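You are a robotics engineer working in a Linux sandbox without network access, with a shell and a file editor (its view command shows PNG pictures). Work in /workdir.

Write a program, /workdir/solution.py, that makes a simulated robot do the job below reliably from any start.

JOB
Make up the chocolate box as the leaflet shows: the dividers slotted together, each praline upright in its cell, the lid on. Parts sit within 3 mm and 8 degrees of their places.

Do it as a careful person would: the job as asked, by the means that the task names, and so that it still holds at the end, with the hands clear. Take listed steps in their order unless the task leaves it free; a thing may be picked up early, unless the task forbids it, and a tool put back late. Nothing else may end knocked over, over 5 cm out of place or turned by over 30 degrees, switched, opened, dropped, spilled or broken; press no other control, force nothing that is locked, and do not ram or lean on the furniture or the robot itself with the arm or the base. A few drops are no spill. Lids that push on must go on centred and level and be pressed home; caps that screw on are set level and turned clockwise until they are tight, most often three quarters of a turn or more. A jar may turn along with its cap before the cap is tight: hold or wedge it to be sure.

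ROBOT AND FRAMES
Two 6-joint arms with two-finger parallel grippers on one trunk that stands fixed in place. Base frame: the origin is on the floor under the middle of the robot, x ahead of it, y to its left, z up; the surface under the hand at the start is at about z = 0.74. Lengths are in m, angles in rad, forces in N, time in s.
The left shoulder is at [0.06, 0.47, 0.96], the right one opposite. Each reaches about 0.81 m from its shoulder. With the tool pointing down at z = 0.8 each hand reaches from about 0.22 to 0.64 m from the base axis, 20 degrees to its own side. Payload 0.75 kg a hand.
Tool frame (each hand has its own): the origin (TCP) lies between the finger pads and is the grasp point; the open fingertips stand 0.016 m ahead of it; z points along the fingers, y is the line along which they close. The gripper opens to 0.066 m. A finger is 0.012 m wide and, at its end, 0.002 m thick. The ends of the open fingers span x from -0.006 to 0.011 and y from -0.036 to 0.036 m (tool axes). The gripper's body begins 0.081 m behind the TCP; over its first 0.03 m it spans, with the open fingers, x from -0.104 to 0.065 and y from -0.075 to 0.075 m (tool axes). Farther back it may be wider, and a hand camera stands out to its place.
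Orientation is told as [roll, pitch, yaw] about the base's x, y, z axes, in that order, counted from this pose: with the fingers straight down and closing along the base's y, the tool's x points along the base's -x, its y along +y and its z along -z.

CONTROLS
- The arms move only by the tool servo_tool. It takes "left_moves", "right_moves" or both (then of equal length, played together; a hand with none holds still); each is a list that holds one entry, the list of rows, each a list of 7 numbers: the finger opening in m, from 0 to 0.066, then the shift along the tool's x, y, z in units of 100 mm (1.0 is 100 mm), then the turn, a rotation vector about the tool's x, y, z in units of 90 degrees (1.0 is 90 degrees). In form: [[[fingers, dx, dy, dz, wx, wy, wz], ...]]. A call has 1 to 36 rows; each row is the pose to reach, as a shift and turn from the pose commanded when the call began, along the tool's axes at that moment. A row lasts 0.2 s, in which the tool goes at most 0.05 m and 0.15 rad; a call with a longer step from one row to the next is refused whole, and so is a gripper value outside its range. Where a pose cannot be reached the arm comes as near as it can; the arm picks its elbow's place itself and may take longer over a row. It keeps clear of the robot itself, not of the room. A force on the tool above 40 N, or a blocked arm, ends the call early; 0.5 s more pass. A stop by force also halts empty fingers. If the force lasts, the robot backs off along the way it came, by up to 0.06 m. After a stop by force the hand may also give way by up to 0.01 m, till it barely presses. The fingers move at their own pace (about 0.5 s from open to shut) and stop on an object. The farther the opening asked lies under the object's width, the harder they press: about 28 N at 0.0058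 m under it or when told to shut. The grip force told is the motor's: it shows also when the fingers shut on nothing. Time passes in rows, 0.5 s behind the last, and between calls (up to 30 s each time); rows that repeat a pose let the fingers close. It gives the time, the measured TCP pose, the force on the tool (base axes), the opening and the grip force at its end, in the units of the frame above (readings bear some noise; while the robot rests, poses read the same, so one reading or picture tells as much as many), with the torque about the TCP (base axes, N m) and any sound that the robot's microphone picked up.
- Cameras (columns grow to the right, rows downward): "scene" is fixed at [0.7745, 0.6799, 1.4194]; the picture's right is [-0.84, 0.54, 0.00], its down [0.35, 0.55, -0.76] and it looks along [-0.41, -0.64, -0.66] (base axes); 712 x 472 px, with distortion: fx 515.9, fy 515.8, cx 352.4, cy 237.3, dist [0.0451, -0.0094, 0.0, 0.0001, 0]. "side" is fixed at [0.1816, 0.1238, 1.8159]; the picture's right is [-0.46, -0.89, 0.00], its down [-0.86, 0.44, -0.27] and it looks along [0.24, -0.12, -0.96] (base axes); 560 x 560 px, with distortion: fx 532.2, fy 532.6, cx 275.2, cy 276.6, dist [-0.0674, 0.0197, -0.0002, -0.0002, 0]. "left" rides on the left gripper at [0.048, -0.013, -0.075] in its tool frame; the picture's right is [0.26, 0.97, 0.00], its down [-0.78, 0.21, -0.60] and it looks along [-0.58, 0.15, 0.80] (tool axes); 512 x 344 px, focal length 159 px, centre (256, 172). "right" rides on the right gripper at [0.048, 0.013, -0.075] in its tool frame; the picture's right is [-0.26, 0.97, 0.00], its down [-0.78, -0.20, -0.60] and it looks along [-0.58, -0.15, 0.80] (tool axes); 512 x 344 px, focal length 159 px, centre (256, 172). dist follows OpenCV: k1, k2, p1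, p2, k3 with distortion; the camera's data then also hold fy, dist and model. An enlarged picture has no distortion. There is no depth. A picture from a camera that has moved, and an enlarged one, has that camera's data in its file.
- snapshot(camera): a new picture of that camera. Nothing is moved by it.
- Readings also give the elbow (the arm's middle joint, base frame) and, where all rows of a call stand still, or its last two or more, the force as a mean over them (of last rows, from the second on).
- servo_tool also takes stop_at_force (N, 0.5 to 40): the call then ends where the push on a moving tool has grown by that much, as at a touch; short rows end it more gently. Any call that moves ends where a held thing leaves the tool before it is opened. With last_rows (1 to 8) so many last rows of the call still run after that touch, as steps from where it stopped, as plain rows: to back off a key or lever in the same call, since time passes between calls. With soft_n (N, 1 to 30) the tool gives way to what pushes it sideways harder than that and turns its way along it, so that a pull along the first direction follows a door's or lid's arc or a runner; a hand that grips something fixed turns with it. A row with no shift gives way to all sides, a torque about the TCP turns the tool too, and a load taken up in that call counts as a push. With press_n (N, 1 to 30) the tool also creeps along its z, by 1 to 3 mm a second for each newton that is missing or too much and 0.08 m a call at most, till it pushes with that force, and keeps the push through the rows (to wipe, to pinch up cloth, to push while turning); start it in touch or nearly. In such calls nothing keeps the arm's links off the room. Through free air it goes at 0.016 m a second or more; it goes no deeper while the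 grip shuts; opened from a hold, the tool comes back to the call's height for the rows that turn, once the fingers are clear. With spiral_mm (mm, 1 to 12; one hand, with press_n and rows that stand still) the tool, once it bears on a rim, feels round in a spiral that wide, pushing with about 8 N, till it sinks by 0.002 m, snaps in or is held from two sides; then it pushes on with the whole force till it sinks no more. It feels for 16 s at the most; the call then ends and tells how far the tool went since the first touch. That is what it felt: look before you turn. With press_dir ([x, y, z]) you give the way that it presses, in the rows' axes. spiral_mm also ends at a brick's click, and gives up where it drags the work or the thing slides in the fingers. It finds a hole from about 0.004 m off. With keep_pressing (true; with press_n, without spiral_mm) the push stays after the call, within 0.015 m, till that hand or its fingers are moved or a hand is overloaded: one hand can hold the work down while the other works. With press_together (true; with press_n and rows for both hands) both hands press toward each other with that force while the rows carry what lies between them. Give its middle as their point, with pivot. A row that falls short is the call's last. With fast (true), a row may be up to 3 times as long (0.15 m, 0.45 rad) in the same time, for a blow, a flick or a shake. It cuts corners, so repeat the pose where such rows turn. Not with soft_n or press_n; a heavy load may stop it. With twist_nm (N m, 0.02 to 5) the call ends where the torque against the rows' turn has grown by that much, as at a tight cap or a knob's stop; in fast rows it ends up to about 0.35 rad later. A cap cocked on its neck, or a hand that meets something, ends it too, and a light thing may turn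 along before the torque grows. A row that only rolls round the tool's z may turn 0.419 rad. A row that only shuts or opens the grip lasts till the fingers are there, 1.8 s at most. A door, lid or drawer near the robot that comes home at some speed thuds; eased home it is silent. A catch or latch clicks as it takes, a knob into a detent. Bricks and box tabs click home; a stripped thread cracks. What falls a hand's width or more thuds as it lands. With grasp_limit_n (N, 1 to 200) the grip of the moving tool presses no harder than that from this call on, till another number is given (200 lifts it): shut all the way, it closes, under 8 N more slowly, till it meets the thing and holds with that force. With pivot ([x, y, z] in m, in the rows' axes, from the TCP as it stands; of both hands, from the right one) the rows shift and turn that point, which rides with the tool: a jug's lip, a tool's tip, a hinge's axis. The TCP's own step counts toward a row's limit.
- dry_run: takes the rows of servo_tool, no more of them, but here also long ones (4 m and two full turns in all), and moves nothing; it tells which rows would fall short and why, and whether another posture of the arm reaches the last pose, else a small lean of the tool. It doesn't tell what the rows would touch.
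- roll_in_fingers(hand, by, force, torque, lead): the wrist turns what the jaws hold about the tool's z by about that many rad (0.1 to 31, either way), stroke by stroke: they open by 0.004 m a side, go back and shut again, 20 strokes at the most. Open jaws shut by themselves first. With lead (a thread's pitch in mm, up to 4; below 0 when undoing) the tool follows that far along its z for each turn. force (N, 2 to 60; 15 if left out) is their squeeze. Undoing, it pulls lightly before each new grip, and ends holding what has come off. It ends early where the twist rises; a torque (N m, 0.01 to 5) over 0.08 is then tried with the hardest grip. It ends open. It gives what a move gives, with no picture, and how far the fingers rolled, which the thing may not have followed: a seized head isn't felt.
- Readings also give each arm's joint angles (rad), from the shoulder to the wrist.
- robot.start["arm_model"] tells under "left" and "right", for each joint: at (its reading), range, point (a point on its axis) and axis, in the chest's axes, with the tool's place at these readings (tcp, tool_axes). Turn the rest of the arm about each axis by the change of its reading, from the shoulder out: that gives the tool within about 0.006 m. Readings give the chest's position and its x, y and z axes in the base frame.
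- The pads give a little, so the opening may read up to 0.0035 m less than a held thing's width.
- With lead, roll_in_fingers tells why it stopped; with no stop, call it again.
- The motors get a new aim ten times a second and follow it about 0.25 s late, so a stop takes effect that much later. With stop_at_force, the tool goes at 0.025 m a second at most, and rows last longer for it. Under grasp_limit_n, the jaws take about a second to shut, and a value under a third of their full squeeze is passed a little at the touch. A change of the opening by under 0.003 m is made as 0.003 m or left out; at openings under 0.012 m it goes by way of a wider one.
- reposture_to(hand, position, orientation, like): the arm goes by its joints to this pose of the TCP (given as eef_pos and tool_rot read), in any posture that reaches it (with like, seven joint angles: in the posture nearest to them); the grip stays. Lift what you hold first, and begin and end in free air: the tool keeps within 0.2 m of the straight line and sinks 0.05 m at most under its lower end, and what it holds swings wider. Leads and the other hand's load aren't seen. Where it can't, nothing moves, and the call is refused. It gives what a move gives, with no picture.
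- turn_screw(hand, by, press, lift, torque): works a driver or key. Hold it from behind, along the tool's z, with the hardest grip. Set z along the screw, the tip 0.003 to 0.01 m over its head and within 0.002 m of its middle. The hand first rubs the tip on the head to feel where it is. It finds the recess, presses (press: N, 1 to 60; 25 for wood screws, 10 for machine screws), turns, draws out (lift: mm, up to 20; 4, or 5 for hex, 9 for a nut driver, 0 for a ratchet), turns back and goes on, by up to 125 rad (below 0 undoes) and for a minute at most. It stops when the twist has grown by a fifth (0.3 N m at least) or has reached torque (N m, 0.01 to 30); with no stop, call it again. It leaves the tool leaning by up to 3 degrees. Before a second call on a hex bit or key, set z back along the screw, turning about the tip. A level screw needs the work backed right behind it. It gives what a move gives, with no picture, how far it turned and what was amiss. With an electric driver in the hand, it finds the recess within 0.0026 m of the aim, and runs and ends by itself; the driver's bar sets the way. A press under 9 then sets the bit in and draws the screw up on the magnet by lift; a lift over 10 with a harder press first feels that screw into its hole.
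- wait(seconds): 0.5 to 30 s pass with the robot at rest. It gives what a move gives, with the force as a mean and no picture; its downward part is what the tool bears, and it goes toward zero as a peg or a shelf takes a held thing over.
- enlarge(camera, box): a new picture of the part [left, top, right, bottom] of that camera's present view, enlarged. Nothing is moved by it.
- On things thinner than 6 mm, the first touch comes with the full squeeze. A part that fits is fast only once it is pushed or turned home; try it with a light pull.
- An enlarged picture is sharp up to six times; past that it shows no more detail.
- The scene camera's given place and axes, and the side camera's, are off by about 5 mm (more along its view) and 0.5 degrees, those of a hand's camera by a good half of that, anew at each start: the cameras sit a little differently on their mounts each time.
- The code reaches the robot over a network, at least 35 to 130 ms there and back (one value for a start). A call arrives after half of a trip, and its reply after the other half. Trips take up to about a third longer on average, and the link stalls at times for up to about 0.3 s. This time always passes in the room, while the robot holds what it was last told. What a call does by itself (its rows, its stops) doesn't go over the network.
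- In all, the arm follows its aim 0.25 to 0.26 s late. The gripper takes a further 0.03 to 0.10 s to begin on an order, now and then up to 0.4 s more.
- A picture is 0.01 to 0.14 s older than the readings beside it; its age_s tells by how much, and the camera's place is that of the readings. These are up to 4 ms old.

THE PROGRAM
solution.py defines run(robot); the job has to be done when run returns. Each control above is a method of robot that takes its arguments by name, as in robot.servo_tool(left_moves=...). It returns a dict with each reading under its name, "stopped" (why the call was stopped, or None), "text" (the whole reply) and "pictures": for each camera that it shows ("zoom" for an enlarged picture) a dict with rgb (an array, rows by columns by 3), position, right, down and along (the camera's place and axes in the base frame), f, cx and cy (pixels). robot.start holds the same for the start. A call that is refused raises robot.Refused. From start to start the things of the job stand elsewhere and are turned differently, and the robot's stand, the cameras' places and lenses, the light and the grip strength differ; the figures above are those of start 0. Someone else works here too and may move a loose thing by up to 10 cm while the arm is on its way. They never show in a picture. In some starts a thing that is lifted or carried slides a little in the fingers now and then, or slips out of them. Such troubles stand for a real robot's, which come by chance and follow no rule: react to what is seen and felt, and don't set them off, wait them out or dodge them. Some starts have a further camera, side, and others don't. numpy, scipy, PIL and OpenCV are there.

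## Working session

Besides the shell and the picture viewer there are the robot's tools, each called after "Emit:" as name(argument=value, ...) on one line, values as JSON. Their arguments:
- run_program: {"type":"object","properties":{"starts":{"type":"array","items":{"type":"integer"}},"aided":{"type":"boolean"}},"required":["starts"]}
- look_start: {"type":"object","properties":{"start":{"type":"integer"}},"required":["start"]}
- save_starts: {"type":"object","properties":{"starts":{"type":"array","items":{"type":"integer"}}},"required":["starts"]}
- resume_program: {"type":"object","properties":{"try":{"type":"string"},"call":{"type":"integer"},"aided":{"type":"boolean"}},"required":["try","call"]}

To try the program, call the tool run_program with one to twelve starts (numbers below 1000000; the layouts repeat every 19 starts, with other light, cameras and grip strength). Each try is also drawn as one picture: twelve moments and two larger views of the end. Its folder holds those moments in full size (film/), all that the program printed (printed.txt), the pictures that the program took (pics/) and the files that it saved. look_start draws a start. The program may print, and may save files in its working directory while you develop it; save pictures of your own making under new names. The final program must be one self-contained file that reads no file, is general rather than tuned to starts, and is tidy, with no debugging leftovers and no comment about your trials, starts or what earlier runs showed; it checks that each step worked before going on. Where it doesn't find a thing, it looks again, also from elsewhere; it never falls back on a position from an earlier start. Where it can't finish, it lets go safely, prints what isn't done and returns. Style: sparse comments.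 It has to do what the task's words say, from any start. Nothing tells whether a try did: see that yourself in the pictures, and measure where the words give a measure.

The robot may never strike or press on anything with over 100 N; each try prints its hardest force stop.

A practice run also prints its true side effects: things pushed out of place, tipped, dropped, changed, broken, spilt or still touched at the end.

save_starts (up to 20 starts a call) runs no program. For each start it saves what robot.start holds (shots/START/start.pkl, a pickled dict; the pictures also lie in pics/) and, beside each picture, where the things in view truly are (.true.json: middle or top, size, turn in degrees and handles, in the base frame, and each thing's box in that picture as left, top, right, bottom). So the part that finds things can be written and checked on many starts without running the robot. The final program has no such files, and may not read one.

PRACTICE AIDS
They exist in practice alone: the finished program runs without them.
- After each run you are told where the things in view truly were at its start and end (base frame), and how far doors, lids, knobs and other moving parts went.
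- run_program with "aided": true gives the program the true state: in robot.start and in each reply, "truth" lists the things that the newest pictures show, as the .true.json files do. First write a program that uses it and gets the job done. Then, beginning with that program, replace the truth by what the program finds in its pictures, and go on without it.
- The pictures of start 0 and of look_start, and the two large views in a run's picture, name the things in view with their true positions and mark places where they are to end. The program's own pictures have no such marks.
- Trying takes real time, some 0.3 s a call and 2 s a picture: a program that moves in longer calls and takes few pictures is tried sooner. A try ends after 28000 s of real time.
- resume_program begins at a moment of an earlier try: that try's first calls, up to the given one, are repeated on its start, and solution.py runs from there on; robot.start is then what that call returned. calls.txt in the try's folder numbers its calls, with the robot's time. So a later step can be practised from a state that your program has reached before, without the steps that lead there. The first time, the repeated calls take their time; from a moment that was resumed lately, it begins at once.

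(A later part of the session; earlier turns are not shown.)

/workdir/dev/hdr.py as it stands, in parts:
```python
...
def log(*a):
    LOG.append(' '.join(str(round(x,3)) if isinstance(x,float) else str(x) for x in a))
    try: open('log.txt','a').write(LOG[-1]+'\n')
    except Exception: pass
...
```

Emit:
run_program(starts=[19,41,43,45,48,50], aided=true)

```text
start 19: the program ran to its end; ended at 1072 s after 1054 calls; force stops 0; side effects: none; picture: runs/020_start19/film.png
truly, at the start (base frame, m): chocolate box middle [0.457, 0.015, 0.755], turned -112.0 degrees; long divider middle [0.558, 0.287, 0.756], turned -102.0 degrees; short divider middle [0.507, 0.38, 0.756], turned -102.0 degrees; short divider middle [0.482, 0.263, 0.756], turned -102.0 degrees; short divider middle [0.416, 0.267, 0.756], turned -102.0 degrees; red praline middle [0.374, -0.179, 0.756], turned -118.0 degrees; gold praline middle [0.29, -0.151, 0.753], turned -178.0 degrees; blue praline middle [0.31, -0.217, 0.757], turned -153.0 degrees; white praline middle [0.507, -0.338, 0.756], turned 77.0 degrees; blue praline middle [0.583, -0.221, 0.757], turned -34.0 degrees; white praline middle [0.521, -0.279, 0.756], turned 93.0 degrees; gold praline middle [0.326, -0.328, 0.756], turned 179.0 degrees; red praline middle [0.418, -0.289, 0.756], turned 136.0 degrees; chocolate box lid middle [0.354, 0.351, 0.765], turned -102.0 degrees; chocolate box parts board middle [0.456, -0.265, 0.743], turned -77.0 degrees; chocolate box parts board middle [0.45, 0.331, 0.746], turned -102.0 degrees
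truly, at the end (base frame, m): chocolate box middle [0.331, -0.068, 0.755], turned -78.0 degrees; long divider middle [0.331, -0.068, 0.753], turned -78.0 degrees; short divider middle [0.331, -0.068, 0.754], turned 18.0 degrees; short divider middle [0.322, -0.029, 0.754], turned -163.0 degrees; short divider middle [0.339, -0.107, 0.753], turned -166.0 degrees; red praline middle [0.338, 0.0, 0.753], turned -101.0 degrees; gold praline middle [0.289, -0.153, 0.753], turned 178.0 degrees; blue praline middle [0.351, -0.076, 0.754], turned -140.0 degrees; white praline middle [0.37, -0.127, 0.753], turned 101.0 degrees; blue praline middle [0.583, -0.222, 0.757], turned -34.0 degrees; white praline middle [0.521, -0.281, 0.756], turned 93.0 degrees; gold praline middle [0.344, -0.037, 0.753], turned -160.0 degrees; red praline middle [0.439, -0.149, 0.758], turned -160.0 degrees; chocolate box lid middle [0.354, 0.351, 0.765], turned -102.0 degrees; chocolate box parts board middle [0.451, 0.331, 0.746], turned -102.0 degrees; chocolate box parts board middle [0.457, -0.267, 0.743], turned -77.0 degrees
Stopped: a praline could not be set in its cell. Not done: the pralines, the lid.

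start 41: the program ran to its end; ended at 296 s after 192 calls; force stops 0; side effects: none; picture: runs/020_start41/film.png
truly, at the start (base frame, m): chocolate box middle [0.515, 0.121, 0.755], turned 157.0 degrees; long divider middle [0.574, 0.383, 0.756], turned -86.0 degrees; short divider middle [0.499, 0.457, 0.756], turned -86.0 degrees; short divider middle [0.507, 0.338, 0.756], turned -86.0 degrees; short divider middle [0.443, 0.323, 0.756], turned -86.0 degrees; red praline middle [0.27, -0.236, 0.751], turned 93.0 degrees; gold praline middle [0.491, -0.261, 0.756], turned 99.0 degrees; blue praline middle [0.329, -0.06, 0.757], turned -134.0 degrees; white praline middle [0.466, -0.023, 0.75], turned -46.0 degrees; blue praline middle [0.56, -0.239, 0.757], turned 115.0 degrees; white praline middle [0.394, -0.108, 0.756], turned 106.0 degrees; gold praline middle [0.41, -0.236, 0.756], turned -143.0 degrees; red praline middle [0.367, -0.323, 0.756], turned 57.0 degrees; chocolate box lid middle [0.36, 0.387, 0.765], turned -86.0 degrees; chocolate box parts board middle [0.451, -0.199, 0.743], turned -95.0 degrees; chocolate box parts board middle [0.458, 0.394, 0.746], turned -86.0 degrees
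truly, at the end (base frame, m): chocolate box middle [0.359, 0.064, 0.755], turned 150.0 degrees; long divider middle [0.574, 0.383, 0.756], turned -86.0 degrees; short divider middle [0.499, 0.457, 0.756], turned -86.0 degrees; short divider middle [0.507, 0.338, 0.756], turned -86.0 degrees; short divider middle [0.443, 0.323, 0.756], turned -86.0 degrees; red praline middle [0.27, -0.236, 0.751], turned 93.0 degrees; gold praline middle [0.491, -0.261, 0.756], turned 99.0 degrees; blue praline middle [0.329, -0.06, 0.757], turned -134.0 degrees; white praline middle [0.466, -0.023, 0.75], turned -46.0 degrees; blue praline middle [0.56, -0.239, 0.757], turned 115.0 degrees; white praline middle [0.394, -0.108, 0.756], turned 106.0 degrees; gold praline middle [0.41, -0.236, 0.756], turned -143.0 degrees; red praline middle [0.367, -0.323, 0.756], turned 57.0 degrees; chocolate box lid middle [0.36, 0.387, 0.765], turned -86.0 degrees; chocolate box parts board middle [0.458, 0.394, 0.746], turned -86.0 degrees; chocolate box parts board middle [0.451, -0.199, 0.743], turned -95.0 degrees
Stopped: a divider is not found. Not done: the long divider, the short dividers, the pralines, the lid.

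start 43: the program ran to its end; ended at 675 s after 635 calls; force stops 0; side effects: none; picture: runs/020_start43/film.png
truly, at the start (base frame, m): chocolate box middle [0.491, 0.096, 0.755], turned -26.0 degrees; long divider middle [0.572, 0.341, 0.756], turned -87.0 degrees; short divider middle [0.497, 0.417, 0.756], turned -87.0 degrees; short divider middle [0.504, 0.297, 0.756], turned -87.0 degrees; short divider middle [0.44, 0.284, 0.756], turned -87.0 degrees; red praline middle [0.36, -0.317, 0.756], turned -16.0 degrees; gold praline middle [0.561, -0.235, 0.756], turned -120.0 degrees; blue praline middle [0.465, -0.129, 0.757], turned 67.0 degrees; white praline middle [0.597, -0.033, 0.75], turned 165.0 degrees; blue praline middle [0.448, -0.336, 0.757], turned 11.0 degrees; white praline middle [0.573, -0.172, 0.756], turned 21.0 degrees; gold praline middle [0.467, -0.278, 0.756], turned -116.0 degrees; red praline middle [0.3, -0.325, 0.756], turned -123.0 degrees; chocolate box lid middle [0.374, 0.418, 0.765], turned -174.0 degrees; chocolate box parts board middle [0.443, -0.208, 0.743], turned -91.0 degrees
truly, at the end (base frame, m): chocolate box middle [0.312, 0.045, 0.755], turned -94.0 degrees; long divider middle [0.301, 0.046, 0.744], turned -94.0 degrees; short divider middle [0.312, 0.045, 0.755], turned 176.0 degrees; short divider middle [0.508, 0.298, 0.756], turned -86.0 degrees; short divider middle [0.316, 0.085, 0.755], turned 176.0 degrees; red praline middle [0.36, -0.317, 0.756], turned -16.0 degrees; gold praline middle [0.561, -0.235, 0.756], turned -120.0 degrees; blue praline middle [0.465, -0.129, 0.757], turned 67.0 degrees; white praline middle [0.597, -0.033, 0.75], turned 165.0 degrees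; blue praline middle [0.448, -0.336, 0.757], turned 11.0 degrees; white praline middle [0.573, -0.172, 0.756], turned 21.0 degrees; gold praline middle [0.527, -0.268, 0.756], turned -121.0 degrees; red praline middle [0.3, -0.325, 0.756], turned -123.0 degrees; chocolate box lid middle [0.376, 0.418, 0.765], turned -174.0 degrees; chocolate box parts board middle [0.459, 0.355, 0.746], turned -87.0 degrees; chocolate box parts board middle [0.443, -0.208, 0.743], turned -91.0 degrees
Stopped: a divider could not be set. Not done: the short dividers, the pralines, the lid.

start 45: the program ran to its end; ended at 198 s after 132 calls; force stops 0; side effects: none; picture: runs/020_start45/film.png
truly, at the start (base frame, m): chocolate box middle [0.497, 0.159, 0.755], turned -170.0 degrees; long divider middle [0.563, 0.4, 0.756], turned -89.0 degrees; short divider middle [0.492, 0.48, 0.756], turned -89.0 degrees; short divider middle [0.493, 0.36, 0.756], turned -89.0 degrees; short divider middle [0.428, 0.349, 0.756], turned -89.0 degrees; red praline middle [0.461, -0.217, 0.756], turned -42.0 degrees; gold praline middle [0.275, -0.088, 0.752], turned 93.0 degrees; blue praline middle [0.625, -0.021, 0.75], turned -8.0 degrees; white praline middle [0.558, -0.093, 0.756], turned 44.0 degrees; blue praline middle [0.404, -0.15, 0.757], turned -157.0 degrees; white praline middle [0.518, -0.24, 0.756], turned -8.0 degrees; gold praline middle [0.303, -0.133, 0.756], turned -149.0 degrees; red praline middle [0.486, -0.09, 0.756], turned -13.0 degrees; chocolate box lid middle [0.323, 0.502, 0.764], turned 88.0 degrees; chocolate box parts board middle [0.45, -0.163, 0.743], turned -87.0 degrees; chocolate box parts board middle [0.448, 0.419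, 0.746], turned -89.0 degrees
truly, at the end (base frame, m): chocolate box middle [0.497, 0.159, 0.755], turned -170.0 degrees; long divider middle [0.563, 0.4, 0.756], turned -89.0 degrees; short divider middle [0.492, 0.48, 0.756], turned -89.0 degrees; short divider middle [0.493, 0.36, 0.756], turned -89.0 degrees; short divider middle [0.428, 0.349, 0.756], turned -89.0 degrees; red praline middle [0.461, -0.217, 0.756], turned -42.0 degrees; gold praline middle [0.275, -0.088, 0.752], turned 93.0 degrees; blue praline middle [0.625, -0.021, 0.75], turned -8.0 degrees; white praline middle [0.558, -0.093, 0.756], turned 44.0 degrees; blue praline middle [0.404, -0.15, 0.757], turned -157.0 degrees; white praline middle [0.518, -0.24, 0.756], turned -8.0 degrees; gold praline middle [0.303, -0.133, 0.756], turned -149.0 degrees; red praline middle [0.486, -0.09, 0.756], turned -13.0 degrees; chocolate box lid middle [0.323, 0.502, 0.764], turned 88.0 degrees; chocolate box parts board middle [0.448, 0.419, 0.746], turned -89.0 degrees; chocolate box parts board middle [0.45, -0.163, 0.743], turned -87.0 degrees
Stopped: the right arm was stopped: out of reach. Not done: bringing the box within reach, the long divider, the short dividers, the pralines, the lid.

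start 48: the program ran to its end; ended at 1181 s after 917 calls; force stops 0; side effects: none; picture: runs/020_start48/film.png
truly, at the start (base frame, m): chocolate box middle [0.496, 0.033, 0.755], turned 158.0 degrees; long divider middle [0.563, 0.32, 0.756], turned -90.0 degrees; short divider middle [0.493, 0.4, 0.756], turned -90.0 degrees; short divider middle [0.493, 0.28, 0.756], turned -90.0 degrees; short divider middle [0.428, 0.27, 0.756], turned -90.0 degrees; red praline middle [0.357, -0.128, 0.756], turned -83.0 degrees; gold praline middle [0.494, -0.342, 0.756], turned 117.0 degrees; blue praline middle [0.259, -0.131, 0.75], turned 100.0 degrees; white praline middle [0.294, -0.336, 0.756], turned 144.0 degrees; blue praline middle [0.454, -0.073, 0.75], turned 12.0 degrees; white praline middle [0.441, -0.372, 0.756], turned 130.0 degrees; gold praline middle [0.407, -0.294, 0.756], turned 79.0 degrees; red praline middle [0.574, -0.185, 0.756], turned -117.0 degrees; chocolate box lid middle [0.359, 0.414, 0.765], turned 73.0 degrees; chocolate box parts board middle [0.439, -0.243, 0.743], turned -89.0 degrees; chocolate box parts board middle [0.448, 0.34, 0.746], turned -90.0 degrees
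truly, at the end (base frame, m): chocolate box middle [0.432, -0.3, 0.761], turned 13.0 degrees; long divider middle [0.383, -0.318, 0.781], turned -140.0 degrees; short divider middle [0.383, -0.318, 0.781], turned 120.0 degrees; short divider middle [0.413, -0.293, 0.774], turned 150.0 degrees; short divider middle [0.353, -0.344, 0.788], turned 140.0 degrees; red praline middle [0.464, -0.267, 0.761], turned 55.0 degrees; gold praline middle [0.494, -0.342, 0.756], turned 117.0 degrees; blue praline middle [0.394, -0.319, 0.76], turned 76.0 degrees; white praline middle [0.379, -0.339, 0.759], turned 70.0 degrees; blue praline middle [0.408, -0.279, 0.762], turned -68.0 degrees; white praline middle [0.441, -0.372, 0.756], turned 130.0 degrees; gold praline middle [0.429, -0.327, 0.759], turned -25.0 degrees; red praline middle [0.574, -0.185, 0.756], turned -117.0 degrees; chocolate box lid middle [0.361, 0.414, 0.765], turned 74.0 degrees; chocolate box parts board middle [0.452, 0.34, 0.746], turned -90.0 degrees; chocolate box parts board middle [0.439, -0.243, 0.743], turned -89.0 degrees
Stopped: a praline is not found. Not done: the pralines, the lid.

start 50: the program ran to its end; ended at 723 s after 733 calls; force stops 0; side effects: none; picture: runs/020_start50/film.png
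truly, at the start (base frame, m): chocolate box middle [0.456, 0.142, 0.755], turned 141.0 degrees; long divider middle [0.567, 0.371, 0.756], turned -90.0 degrees; short divider middle [0.497, 0.452, 0.756], turned -90.0 degrees; short divider middle [0.497, 0.332, 0.756], turned -90.0 degrees; short divider middle [0.431, 0.322, 0.756], turned -90.0 degrees; red praline middle [0.39, -0.164, 0.756], turned 112.0 degrees; gold praline middle [0.607, -0.147, 0.752], turned 84.0 degrees; blue praline middle [0.508, -0.042, 0.757], turned 135.0 degrees; white praline middle [0.409, -0.325, 0.752], turned -66.0 degrees; blue praline middle [0.394, -0.087, 0.757], turned -176.0 degrees; white praline middle [0.548, -0.233, 0.756], turned 88.0 degrees; gold praline middle [0.481, -0.282, 0.756], turned 4.0 degrees; red praline middle [0.531, -0.087, 0.756], turned 53.0 degrees; chocolate box lid middle [0.354, 0.393, 0.765], turned -90.0 degrees; chocolate box parts board middle [0.452, 0.392, 0.746], turned -90.0 degrees; chocolate box parts board middle [0.436, -0.155, 0.743], turned -92.0 degrees
truly, at the end (base frame, m): chocolate box middle [0.3, 0.125, 0.755], turned 158.0 degrees; long divider middle [0.301, 0.124, 0.753], turned -22.0 degrees; short divider middle [0.3, 0.124, 0.753], turned 71.0 degrees; short divider middle [0.263, 0.139, 0.753], turned 56.0 degrees; short divider middle [0.337, 0.109, 0.753], turned 70.0 degrees; red praline middle [0.248, 0.172, 0.753], turned -157.0 degrees; gold praline middle [0.607, -0.147, 0.752], turned 84.0 degrees; blue praline middle [0.508, -0.042, 0.757], turned 135.0 degrees; white praline middle [0.409, -0.325, 0.752], turned -66.0 degrees; blue praline middle [0.394, -0.087, 0.757], turned -176.0 degrees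; white praline middle [0.548, -0.233, 0.756], turned 88.0 degrees; gold praline middle [0.481, -0.282, 0.756], turned 4.0 degrees; red praline middle [0.531, -0.087, 0.756], turned 53.0 degrees; chocolate box lid middle [0.343, 0.394, 0.765], turned -91.0 degrees; chocolate box parts board middle [0.44, 0.393, 0.746], turned -91.0 degrees; chocolate box parts board middle [0.436, -0.155, 0.743], turned -92.0 degrees
Stopped: a praline cannot be set right. Not done: the pralines, the lid.
```

```bash
cd /workdir; cat > dev/lg.sh <<'E'
#!/bin/bash
# lg.sh RUN [from-pattern]
sed -n "/${2:-STEP finding the parts}/,\$p" /workdir/runs/$1/log.txt | grep -v "^cal\|misfit\|^tips\|File \|~~\|\^\^" | cut -c1-${W:-190}
E
chmod +x dev/lg.sh; dev/lg.sh 020_start41 | grep -v "trim\|examine" | tail -22; echo; dev/lg.sh 020_start45 | tail -22
```

```text
div [(0.5, [506, 374]), (0.5, [434, 364])]
div [(0.99, [442, 326]), (0.91, [506, 340]), (0.84, [496, 456]), (0.79, [572, 390]), (0.46, [440, 286])]
stock 0.254 <[361.8 387.8 748.2] [-0.3 -0.1 94.6]> [[], [<[443.9 325.2 746. ] [ 0.  -0.  95.6]>, <[508.7 339.4 745. ] [ 0.   0.  94.3]>, <[499.4 458.8 745.3] [ 0.  -0.  94.5]>]] [[0.332, -0.
STEP bringing the box within reach
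spot <[362.  66. 740.] [  0.   0. 150.]> 7.139
close left 71 <[517.8 123.1 740.1] [  0.1  -0.2 157.2]> 1.0 380
carry <[ 11.6 -40.2  31.9] [-179.8    0.     9. ]> <[362.  66. 740.] [  0.   0. 150.]> [0.   0.   0.02]
close left 72 <[517.6 123.3 740.3] [  0.2  -0.3 157.3]> 1.0 279
wall 0.002
close left 74 <[361.8  65.5 739.4] [  0.1  -0.2 150.1]> 1.0 382
STEP the long divider
div [(0.5, [562, 428]), (0.5, [566, 370])]
div [(0.5, [560, 428]), (0.5, [564, 370])]
div [(0.5, [560, 428]), (0.5, [564, 370])]
div [(0.5, [566, 430]), (0.5, [574, 370])]
Traceback (most recent call last):
<run_path>.Trouble: a divider is not found


examine [52, 53] [ 306. -136.  754.] 2 [ 305.03 -134.77  757.34] 2 0.93 0.79
examine [54, 55] [ 406. -152.  754.] 3 [ 405.78 -150.51  757.32] 3 0.86 0.65
examine [56, 57] [488. -92. 754.] 1 [488.01 -91.4  757.24] 3 0.97 0.78
examine [58, 59] [ 462. -218.  754.] 1 [ 462.18 -217.71  757.05] 2 0.92 0.87
examine [60, 61] [562. -92. 754.] 4 [558.95 -94.03 757.92] 4 0.72 0.65
examine [62, 63] [ 520. -240.  754.] 4 [ 519.44 -241.13  757.22] 1 0.8 0.68
examine [64, 65] [ 260. -124.  754.] 4 [ 262.78 -131.33  739.12] 30 0.39 0.03
examine [66, 67] [258. -62. 754.] 4 [268.18 -43.53 708.5 ] 11 -0.22 0.02
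SHORTFALL ["right hand out of reach, approached as far as the arm can: row 13 (row 13: the arm would meet the robot's body; short by 0.006 m and 0.105 rad)"]
STOP right None [ 7.7 -1.9 -1.5] 193.7 <[ 228.8 -533.7  843.2] [ 73.4 149.9 -18.2]>
Traceback (most recent call last):
<run_path>.Stopped: the right arm was stopped: out of reach
```

```bash
cd /workdir && dev/lg.sh 020_start43 "STEP the long" | grep -v "watch" | head -70
```

```text
STEP the long divider
close 75 <[570.1 340.7 746.6] [ -0.1   0.  -87. ]> 0.74 320
close 76 <[571.6 340.2 746.6] [  1.7  -1.6 -86.9]> 0.75 323
     trim 6 True [ 0.  -0.7  0.  -0. ]
pinched 0.7 <[-20.7  -0.1  27.9] [ -0.2 179.6  -3.7]>
  fit: hand <[-19.7   0.1  28.8] [  -0.2 -179.6   -2.5]> place <[-2.8  1.  36.8] [-1.5  0.3 15.4]> 0.76 295 [ 1.7 -1.9  3.9]
     trim 0 True [ 1.  -1.   1.4  0.1]
  fit: hand <[-19.8   0.9  29. ] [  -1.2 -179.4   -2.8]> place <[-1.9  0.6 28. ] [-0.6  0.5 15.5]> 0.77 259 [ 1.2 -1.5  3.4]
     trim 3 True [-1.   0.6  0.3 -0. ]
     trim 0 True [-0.5 -0.3 -0.5 -0.1]
     trim 1 True [ 0.1 -0.6 -0.5 -0.2]
  fit: hand <[-20.4  -0.3  29.3] [   0.2 -179.3   -2.4]> place <[0.6 0.8 2.3] [ 0.3 -0.1 -0.2]> 0.73 234 [-0.4  0.4  3.7]
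     trim 2 True [-0.1 -0.5 -0.7  0.5]
  seat 0 <[-0.2  0.5  2.2] [ 0.1  0.1 -0.5]> [ 2.  -2.7 -0.7] 0.7
  fit: hand <[-18.6   0.4  73.5] [   0.4 -179.8   -0.2]> place <[0.8 1.4 0.3] [-0.2  0.1 -0.6]> 0.88 600 [-5.7  9.8  1. ]
 CHECK 157 <[0.8 1.4 0.3] [-0.2  0.1 -0.6]> 1.9
     trim 1 True [ 0.8 -0.1  0.7  0.2]
pinched 0.7 <[-20.6   0.   27.3] [  -0.2 -179.8    0.2]>
  fit: hand <[-20.8   0.4  27. ] [  0.2 179.9   0.7]> place <[0.1 1.7 2. ] [-0.6 -0.2  0.3]> 0.8 251 [  7.2 -10.8  -5.2]
     trim 2 True [-0.5 -0.6 -0.1 -0. ]
  seat 0 <[0.1 0.7 1.6] [-0.4 -0.   0. ]> [ 4.6 -7.2 -2.2] 0.7
  fit: hand <[-21.1   1.3  75.5] [   0.1 -179.9    0.2]> place <[0.3 1.  0.1] [-0.2  0.1 -0. ]> 0.89 612 [-4.5  6.7  1.5]
 CHECK 157 <[0.3 1.  0.1] [-0.2  0.1 -0. ]> 1.0
STEP the short dividers
close 89 <[497.5 418.1 745.7] [ -0.    0.  -86.9]> 0.79 173
close 90 <[498.2 417.7 745.1] [  0.5  -0.4 -87. ]> 0.84 185
     trim 4 True [-0.4 -0.6 -0.4 -0.2]
pinched 0.7 <[11.3 -0.6 30.5] [  0.1 179.6  -0.6]>
  fit: hand <[11.2 -0.4 30. ] [ -0.1 179.   -3.7]> place <[ 1.1  0.2 39.5] [ 2.2 -0.7 19.7]> 0.78 131 [ 1.  -2.1  4.7]
     trim 3 True [-0.5 -0.9 -1.2 -0. ]
  fit: hand <[11.7 -0.5 29. ] [   0.2 -179.4    3.8]> place <[-1.6 -0.2 31.3] [-0.2  1.6 19.9]> 0.74 74 [-0.1  0.8 -0.5]
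     trim 0 True [-0.  -0.2 -0.1  0.2]
     trim 1 True [-0.9 -0.  -0.1  0.2]
     trim 2 True [ 0.3 -0.2  0.7 -0.3]
  fit: hand <[11.5 -0.5 29. ] [   0.1 -179.4    4. ]> place <[ 0.2  0.2 13.8] [ 0.1 -0.1  0. ]> 0.74 101 [-5.  10.8  3. ]
     trim 5 True [-0.1 -0.  -1.  -0. ]
  seat 0 <[-0.7  2.   7.5] [0.4 0.4 0.1]> [-0.2  1.6 12.8] 0.7
  fit: hand <[11.3 -0.4 29.1] [   0.2 -179.5    4. ]> place <[ 0.6  0.6 13.7] [ 0.1 -0.  -0.1]> 0.68 94 [ 2.4 -3.1 -6.2]
     trim 2 True [ 0.1 -0.3  0.5  0.3]
  seat 1 <[-0.1 -0.2  3.1] [-0.1 -0.1 -0.2]> [-0.5  0.3  9.4] 0.7
  fit: hand <[ 11.2 -54.8  73.8] [178.4   0.2  -3. ]> place <[-0.2 -1.4  2.2] [-1.7 -1.8 -0. ]> 0.7 233 [ 1.2 -1.4  3.8]
 CHECK 77 <[-0.2 -1.4  2.2] [-1.7 -1.8 -0. ]> 1.1
     trim 1 True [-0.4 -0.6  0.7  0.1]
pinched 0.7 <[13.   0.5 30.5] [  -0.  -177.9    2.7]>
  fit: hand <[12.8  0.8 29.3] [   1.1 -179.8   -0.1]> place <[ 0.8  1.3 12.1] [ 0.1 -0.1 -0.6]> 0.46 117 [ 0.7 -0.4 -6.3]
     trim 3 True [-0.  -0.2  1.   0. ]
  seat 0 <[ 1.1 -2.9  3.2] [-0.7 -0.4  0. ]> [ 2.  -1.7  4. ] 0.7
  fit: hand <[ 12.  -57.4  74.7] [  -0.5 -178.    -0.4]> place <[ 0.2 -2.8  2.1] [-0.3  1.8  0.8]> 0.66 221 [  6.8 -11.5  -4.1]
 CHECK 77 <[ 0.2 -2.8  2.1] [-0.3  1.8  0.8]> 3.3
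     trim 0 True [0.6 0.3 0.5 0.2]
pinched 0.7 <[11.3 -0.4 28.1] [  -0.4 -178.1   -0.7]>
  fit: hand <[11.4  1.  29.1] [   0.5 -180.    -0.2]> place <[-0.2  1.7 13.3] [-0.1 -0.1 -0.4]> 0.47 121 [  6.7 -12.6  -6.7]
     trim 4 True [ 0.3  0.2 -0.9 -0.1]
  seat 0 <[-0.7 -0.4  0.5] [-0.1  0.   0.1]> [-3.9  4.8  4.6] 0.7
  fit: hand <[ 13.5 -55.1  74.3] [  -0.5 -177.4    0.1]> place <[-0.5 -0.5  2.2] [0.2 2.5 0.5]> 0.7 238 [  7.2 -10.3  -4.3]
 CHECK 77 <[-0.5 -0.5  2.2] [0.2 2.5 0.5]> 0.9
     trim 0 True [ 0.6 -0.7  0.6 -0.2]
pinched 0.7 <[12.1 -1.  29.1] [   0.4 -177.4   -0.1]>
  fit: hand <[11.9  0.5 29.3] [   0.9 -179.7   -0.1]> place <[ 0.8 -0.7 14.8] [-0.2  0.1 -0.3]> 0.48 125 [-0.6 -0.8 -6.8]
     trim 4 True [-0.1 -0.5 -0.4 -0.3]
  seat 0 <[ 0.3 -0.2  1.8] [-0.1  0.   0.1]> [ 0.5 -1.2  6.7] 0.7
  fit: hand <[ 12.9 -54.2  75. ] [  -1.  -177.2   -0.4]> place <[0.  0.1 2.2] [-0.   2.6  0.8]> 0.69 227 [  7.9 -10.6  -3.6]
 CHECK 77 <[0.  0.1 2.2] [-0.   2.6  0.8]> 0.7
     trim 0 True [-0.2  0.6  0.1  0.1]
pinched 0.7 <[11.6  0.3 29.6] [  -0.2 -177.2   -0. ]>
  fit: hand <[11.4  0.4 29.9] [   1.  -179.8   -0.1]> place <[ 0.9  1.  13.7] [-0.3  0.1 -0.5]> 0.47 124 [ 0.5 -1.3 -7.2]
     trim 2 True [-0.1 -0.5 -0.   0.2]
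  seat 0 <[ 0.3 -0.9  1.3] [-0.1 -0.1 -0.2]> [-6.3  8.8  4.1] 0.7
  fit: hand <[ 13.4 -54.1  74.3] [  -1.1 -177.2    0.2]> place <[-0.3 -0.7  2. ] [0.  2.3 0.6]> 0.68 227 [  8.  -10.4  -3.7]
 CHECK 77 <[-0.3 -0.7  2. ] [0.  2.3 0.6]> 1.2
```

```bash
cd /workdir && wc -l src/*.py dev/hdr.py && cat build.py && cat src/10_geom.py src/40_arm.py
```

```text
   91 src/10_geom.py
  205 src/20_vision.py
   90 src/30_shapes.py
  230 src/40_arm.py
  145 src/50_find.py
   84 src/55_pralines_seen.py
  180 src/60_cell.py
  254 src/70_table.py
  206 src/75_dividers.py
  308 src/80_pralines.py
  158 src/85_lid.py
   46 src/90_run.py
   31 dev/hdr.py
 2028 total
"""build.py [dev|final] [extra files]: joins src/*.py into solution.py; #DBG lines are for development only."""
import sys,glob
mode=sys.argv[1]; fs=sorted(glob.glob('/workdir/src/*.py'))
txt=[open(f).read() for f in fs]
if mode=='final':
    out=''.join(l for l in ''.join(txt).splitlines(True) if '#DBG' not in l).rstrip()+'\n'
else:
    out=txt[0]+open('/workdir/dev/hdr.py').read()+''.join(txt[1:])+''.join(open(f).read() for f in sys.argv[2:])
open('/workdir/solution.py','w').write(out); compile(out,'s','exec'); print(len(out.splitlines()),'lines')
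"""Makes up the chocolate box: dividers, pralines, lid."""
import re
from functools import cache, partial

import cv2
import numpy as np
from scipy.optimize import least_squares
from scipy.spatial import ConvexHull
from scipy.spatial.transform import Rotation

MM = 1e-3
DEG = np.pi / 180
UP = np.array([0.0, 0.0, 1.0])


class Trouble(Exception):
    """A step did not work out."""


class Stopped(Trouble):
    """A move ended early; the hand has backed off."""


# ---------------------------------------------------------------- geometry

def turn(vector):
    return cv2.Rodrigues(np.array(vector, float))[0]


def turn_of(R):
    return Rotation.from_matrix(R).as_rotvec()


def about_z(angle):
    return turn([0, 0, angle])


def wrap(angle, period=2 * np.pi):
    return (angle + period / 2) % period - period / 2


def norm(v):
    return float(np.linalg.norm(v))


def heading(v):
    return float(np.arctan2(v[1], v[0]))


def pointing_down(yaw, lean=0.0):
    """Tool axes that face along yaw, with the fingers leaning forward by lean."""
    return about_z(yaw) @ turn([0, -lean, 0]) @ np.diag([-1.0, 1.0, -1.0])


class Pose:
    def __init__(self, p=(0, 0, 0), R=np.eye(3)):
        self.p, self.R = np.array(p, float), np.array(R, float)

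    def __matmul__(self, other):
        if isinstance(other, Pose):
            return Pose(self.p + self.R @ other.p, self.R @ other.R)
        return np.asarray(other, float) @ self.R.T + self.p

    def __add__(self, shift):
        return Pose(self.p + shift, self.R)

    @property
    def inv(self):
        return Pose(-self.R.T @ self.p, self.R.T)

    @property
    def yaw(self):
        return heading(self.R[:, 0])

    @property
    def tilt(self):
        return float(np.arccos(np.clip(self.R[2, 2], -1, 1)))

    @property
    def vector(self):
        return np.r_[self.p, turn_of(self.R)]


def moved(vector):
    return Pose(vector[:3], turn(vector[3:]))


def flat(x, y, z, yaw):
    return Pose([x, y, z], about_z(yaw))


# ---------------------------------------------------------------- arms

JOINTS = [0, 1, 3, 4, 5, 6]
WIDE = 0.066
WRIST = np.array([0, 0, -0.2])
BASE_FRONT, BASE_TOP = 0.19, 0.855


class Chain:
    """Kinematics of one arm."""

    def __init__(self, start, side):
        model = start["arm_model"][side]
        chest = Pose(start["chest position"], Rotation.from_matrix(np.array(start["chest axes"]).T).as_matrix())
        self.rest, self.limits = np.array(model["at"])[JOINTS], np.array(model["range"])[JOINTS]
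        self.points = chest @ np.array(model["point"])[JOINTS]
        axes = np.array(model["axis"])[JOINTS] @ chest.R.T
        self.axes = axes / np.linalg.norm(axes, axis=1, keepdims=True)
        self.tool = chest @ Pose(model["tcp"], Rotation.from_matrix(np.array(model["tool_axes"]).T).as_matrix())
        self.shoulder = self.points[1]

    def frames(self, q):
        frames = [Pose()]
        for axis, point, angle in zip(self.axes, self.points, q - self.rest):
            R = turn(axis * angle)
            frames.append(frames[-1] @ Pose(point - R @ point, R))
        return frames

    def pose(self, q):
        return self.frames(q)[-1] @ self.tool

    def joints(self, goal, seed=None):
        if seed is None:
            swing, way = heading(goal @ WRIST - self.shoulder), self.axes[0, 2]
            q = np.array([way * swing, 0.5, 1.3, 0, 1.3, wrap(way * (swing + np.pi / 2 - heading(goal.R[:, 1])))])
        else:
            q = np.array(seed)
        for _ in range(40):
            frames = self.frames(q)
            pose = frames[-1] @ self.tool
            miss = np.r_[goal.p - pose.p, turn_of(goal.R @ pose.R.T)]
            if np.abs(miss).max() < 1e-6:
                if seed is None:
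                    q[5] = wrap(q[5])
                return q
            axes = np.array([f.R @ axis for f, axis in zip(frames, self.axes)])
            points = np.array([f @ point for f, point in zip(frames, self.points)])
            slopes = np.c_[np.cross(axes, pose.p - points), axes].T
            change = np.linalg.solve(slopes.T @ slopes + 1e-6 * np.eye(6), slopes.T @ miss)
            q += change * min(1, 0.4 / np.abs(change).max())
        return None


class Arm:
    """Moves by true poses: offsets hold the calibration; the aim leads each joint by its sag and friction."""

    def __init__(self, robot, side):
        self.robot, self.side, self.chain = robot, side, Chain(robot.start, side)
        self.outward = np.sign(self.chain.shoulder[1])
        self.offsets, self.way, self.learned = np.zeros(6), np.zeros(6), np.zeros((2, 6))
        self.opening = WIDE
        self.read(robot.start)
        self.aim = self.q + self.lead(self.q, self.way)
        self.given_mount = self.mount = self.chain.pose(self.q).inv @ View(robot.start["pictures"][side]).pose
        self.lens = View(robot.start["pictures"][side])

    def read(self, reply):
        R = Rotation.from_euler("xyz", reply[self.side + "_tool_rot"]).as_matrix() @ pointing_down(0)
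        self.q = np.array(reply[self.side + "_joint angles"])[JOINTS]
        exact = self.chain.joints(Pose(reply[self.side + "_eef_pos"], R), self.q)
        self.q = self.q if exact is None else exact
        self.gap = reply[self.side + "_finger_gap"]
        self.force = np.array(reply[self.side + "_wrist_force"])
        self.reply = reply

    @property
    def pose(self):
        return self.chain.pose(self.q + self.offsets)

    @property
    def camera(self):
        return self.pose @ self.mount

    def lead(self, q, way):
        out = norm((self.chain.pose(q) @ WRIST - self.chain.shoulder)[:2]) - 0.4
        sag = np.array([0, -0.8 - 3.3 * out, -0.48, 0, 0, 0])
        friction = np.array([0.1, 0.75 + 1.5 * out, 0.32, 0.2, 0.27, 0.22])
        return (sag + way * friction) * DEG + ((1 - way) * self.learned[0] + (1 + way) * self.learned[1]) / 2

    def bearing(self, point):
        return heading(point - self.chain.shoulder)

    def stretch(self, pose):
        return norm(pose @ WRIST - self.chain.shoulder)

    def can(self, pose, most=0.58):
        """Whether the pose is within easy reach, clear of the robot's base and of the wrist's singular posture."""
        hand = pose @ HAND_POINTS
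        if self.stretch(pose) > most or ((hand[:, 0] < BASE_FRONT) & (hand[:, 2] < BASE_TOP)).any():
            return False
        q = self.chain.joints(pose)
        return q is not None and q[4] > 0.3 and bool(((q > self.chain.limits[:, 0] + 0.12) & (q < self.chain.limits[:, 1] - 0.12)).all())

    def hulls(self):
        pose, frames = self.pose, self.chain.frames(self.q + self.offsets)
        cube = np.array(cuboid(*[(-0.045, 0.045)] * 3))
        forearm = np.vstack([frames[3] @ self.chain.points[2] + cube, pose @ WRIST + cube])
        return [pose @ hull for hull in finger_hulls(self.gap) + HAND_HULLS] + [forearm]

    def play(self, aims, **options):
        """Plays joint aims as rows; tells whether they ran to their end."""
        for first in range(0, len(aims), 36):
            origin, rows = self.chain.pose(self.aim).inv, []
            for self.aim in aims[first:first + 36]:
                step = (origin @ self.chain.pose(self.aim)).vector
                rows.append([float(v) for v in (self.opening, *step[:3] * 10, *step[3:] * 2 / np.pi)])
            self.read(self.robot.servo_tool(**{self.side + "_moves": [rows]}, **options))
            shortfall = max(map(float, re.findall(r"short by ([\d.]+) m", self.reply["text"])), default=0)
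            if 'out of reach' in self.reply['text']: log('SHORTFALL',[l for l in self.reply['text'].splitlines() if 'reach' in l])  #DBG
            if self.reply["stopped"] or shortfall > 2.5 * MM:
                log('STOP',self.side,self.reply["stopped"],self.force,self.reply['t'],self.pose)  #DBG
                return False
        return True

    def send(self, aims, **options):
        if not self.play(aims, **options):
            reason = self.reply["stopped"] or "out of reach"
            self.back_off()
            raise Stopped(f"the {self.side} arm was stopped: {reason}")

    def back_off(self):
        """Rises a little. After a stop or a push the command is unknown, so it is reckoned anew there."""
        start = self.aim = self.q
        end = self.chain.joints(self.chain.pose(start) + UP * 0.04, start)
        self.play([start + (end - start) * k / 6 for k in range(1, 7)] if end is not None else [start])
        self.way = np.sign(self.q - start) * (np.abs(self.q - start) > 0.3 * DEG)
        self.aim = self.q + self.lead(self.q, self.way)

    def learn(self, before):
        lag = self.aim - self.q - self.lead(self.q, self.way)
        for row, way in zip(self.learned, (-1, 1)):
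            row += 0.3 * np.clip(lag, -0.6 * DEG, 0.6 * DEG) * (self.way == way) * ((self.q - before) * way > 0.25 * DEG)

    def follow(self, path, **options):
        """Leads the joints along these true angles."""
        aims, aim, at, before = [], self.aim, self.q.copy(), self.q
        for q in path:
            q = q - self.offsets
            go = np.abs(q - at) > 0.1 * DEG
            self.way, at = np.where(go, np.sign(q - at), self.way), np.where(go, q, at)
            last, aim = aim, np.where(go, q + self.lead(q, self.way), aim)
            count = self.rows_between(last, aim, 0.048, 0.145)
            aims += [last + (aim - last) * k / count for k in range(1, count + 1)]
        self.send(aims, **options)
        self.learn(before)

    def rows_between(self, a, b, shift, angle):
        for count in range(1, 200):
            poses = [self.chain.pose(a + (b - a) * k / count) for k in range(count + 1)]
            steps = np.array([(p.inv @ q).vector for p, q in zip(poses, poses[1:])])
            over = max(np.linalg.norm(steps[:, :3], axis=1).max() / shift, np.linalg.norm(steps[:, 3:], axis=1).max() / angle)
            if over <= 1:
                break
        return count

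    def line(self, *goals, step=0.02, **options):
        path, q, at = [], self.q + self.offsets, self.pose
        for goal in goals:
            spin = turn_of(goal.R @ at.R.T)
            count = int(max(norm(goal.p - at.p) / step, norm(spin) / min(0.12, 12 * step))) + 1
            for k in np.arange(1, count + 1) / count:
                q = self.chain.joints(Pose(at.p + (goal.p - at.p) * k, turn(spin * k) @ at.R), q)
                if q is None:
                    raise Trouble("a place is out of reach")
                path.append(q)
            at = goal
        self.follow(path, **options)

    def slopes(self, point):
        """How each joint moves a point of the tool outward, sideways and up, and how it turns the tool about z."""
        frames = self.chain.frames(self.q + self.offsets)
        axes = np.array([f.R @ axis for f, axis in zip(frames, self.chain.axes)])
        pivots = np.array([f @ pivot for f, pivot in zip(frames, self.chain.points)])
        R = about_z(self.bearing(self.pose.p))
        return np.c_[np.cross(axes, self.pose @ point - pivots) @ R, axes[:, 2]].T, R

    def trim(self, goal, point=(0, 0, 0), within=(0.6, 0.6, 1.2), tries=16):
        """Brings a point of the tool within so many mm (outward, sideways, up) of its goal.

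        The joints stick and slip by about a millimetre, so it tries repeatedly and with as few as will do."""
        within, extra = np.r_[np.array(within) * MM, 0.7 * DEG], np.zeros(6)
        for attempt in range(tries + 1):
            slopes, R = self.slopes(point)
            miss = np.r_[(goal @ point - self.pose @ point) @ R, turn_of(goal.R @ self.pose.R.T)[2]]
            good = (np.abs(miss) < within * max(1, 2 * attempt / tries)).all()
            if good or attempt == tries or norm(miss[:3]) > 0.02:
                log('     trim',attempt,good,(miss/[MM,MM,MM,DEG]).round(1))  #DBG
                return good
            joints = np.array([4 if abs(slopes[0, 4]) > 0.11 else 2, 0, 1, 5])
            change, active = np.zeros(6), np.zeros(4, bool)
            for _ in range(3):
                active |= np.abs(miss - slopes @ change) > 0.9 * within
                change[joints[active]] = np.linalg.lstsq(slopes[active][:, joints[active]], miss[active], rcond=0.02)[0]
            change *= min(1, 1.5 * DEG / np.abs(change).max())
            before, self.way = self.q, np.sign(change)
            extra *= np.sign(extra) == self.way
            self.send([self.q + 0.8 * change + extra + self.lead(self.q, self.way)])
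            self.learn(before)
            stuck = (self.q - before) * self.way < 0.35 * np.abs(change)
            extra = stuck * np.clip(extra + self.way * np.array([0.07, 0.14, 0.1, 0, 0.13, 0.15]) * DEG, -0.6 * DEG, 0.6 * DEG)

    def swing(self, goal, step=0.035, **options):
        a, b = self.q + self.offsets, self.chain.joints(goal)
        if b is None:
            raise Trouble("a place is out of reach")
        count = self.rows_between(a, b, step, 4 * step)
        self.follow([a + (b - a) * k / count for k in range(1, count + 1)], **options)

    def carry(self, goal):
        """Across at the greater of the two heights."""
        height = max(self.pose.p[2], goal.p[2])
        self.line(self.pose + UP * (height - self.pose.p[2]))
        self.swing(goal + UP * (height - goal.p[2]), step=0.025)
        self.line(goal)

    def grip(self, opening, **options):
        self.opening = opening
        self.send([self.aim], **options)
```

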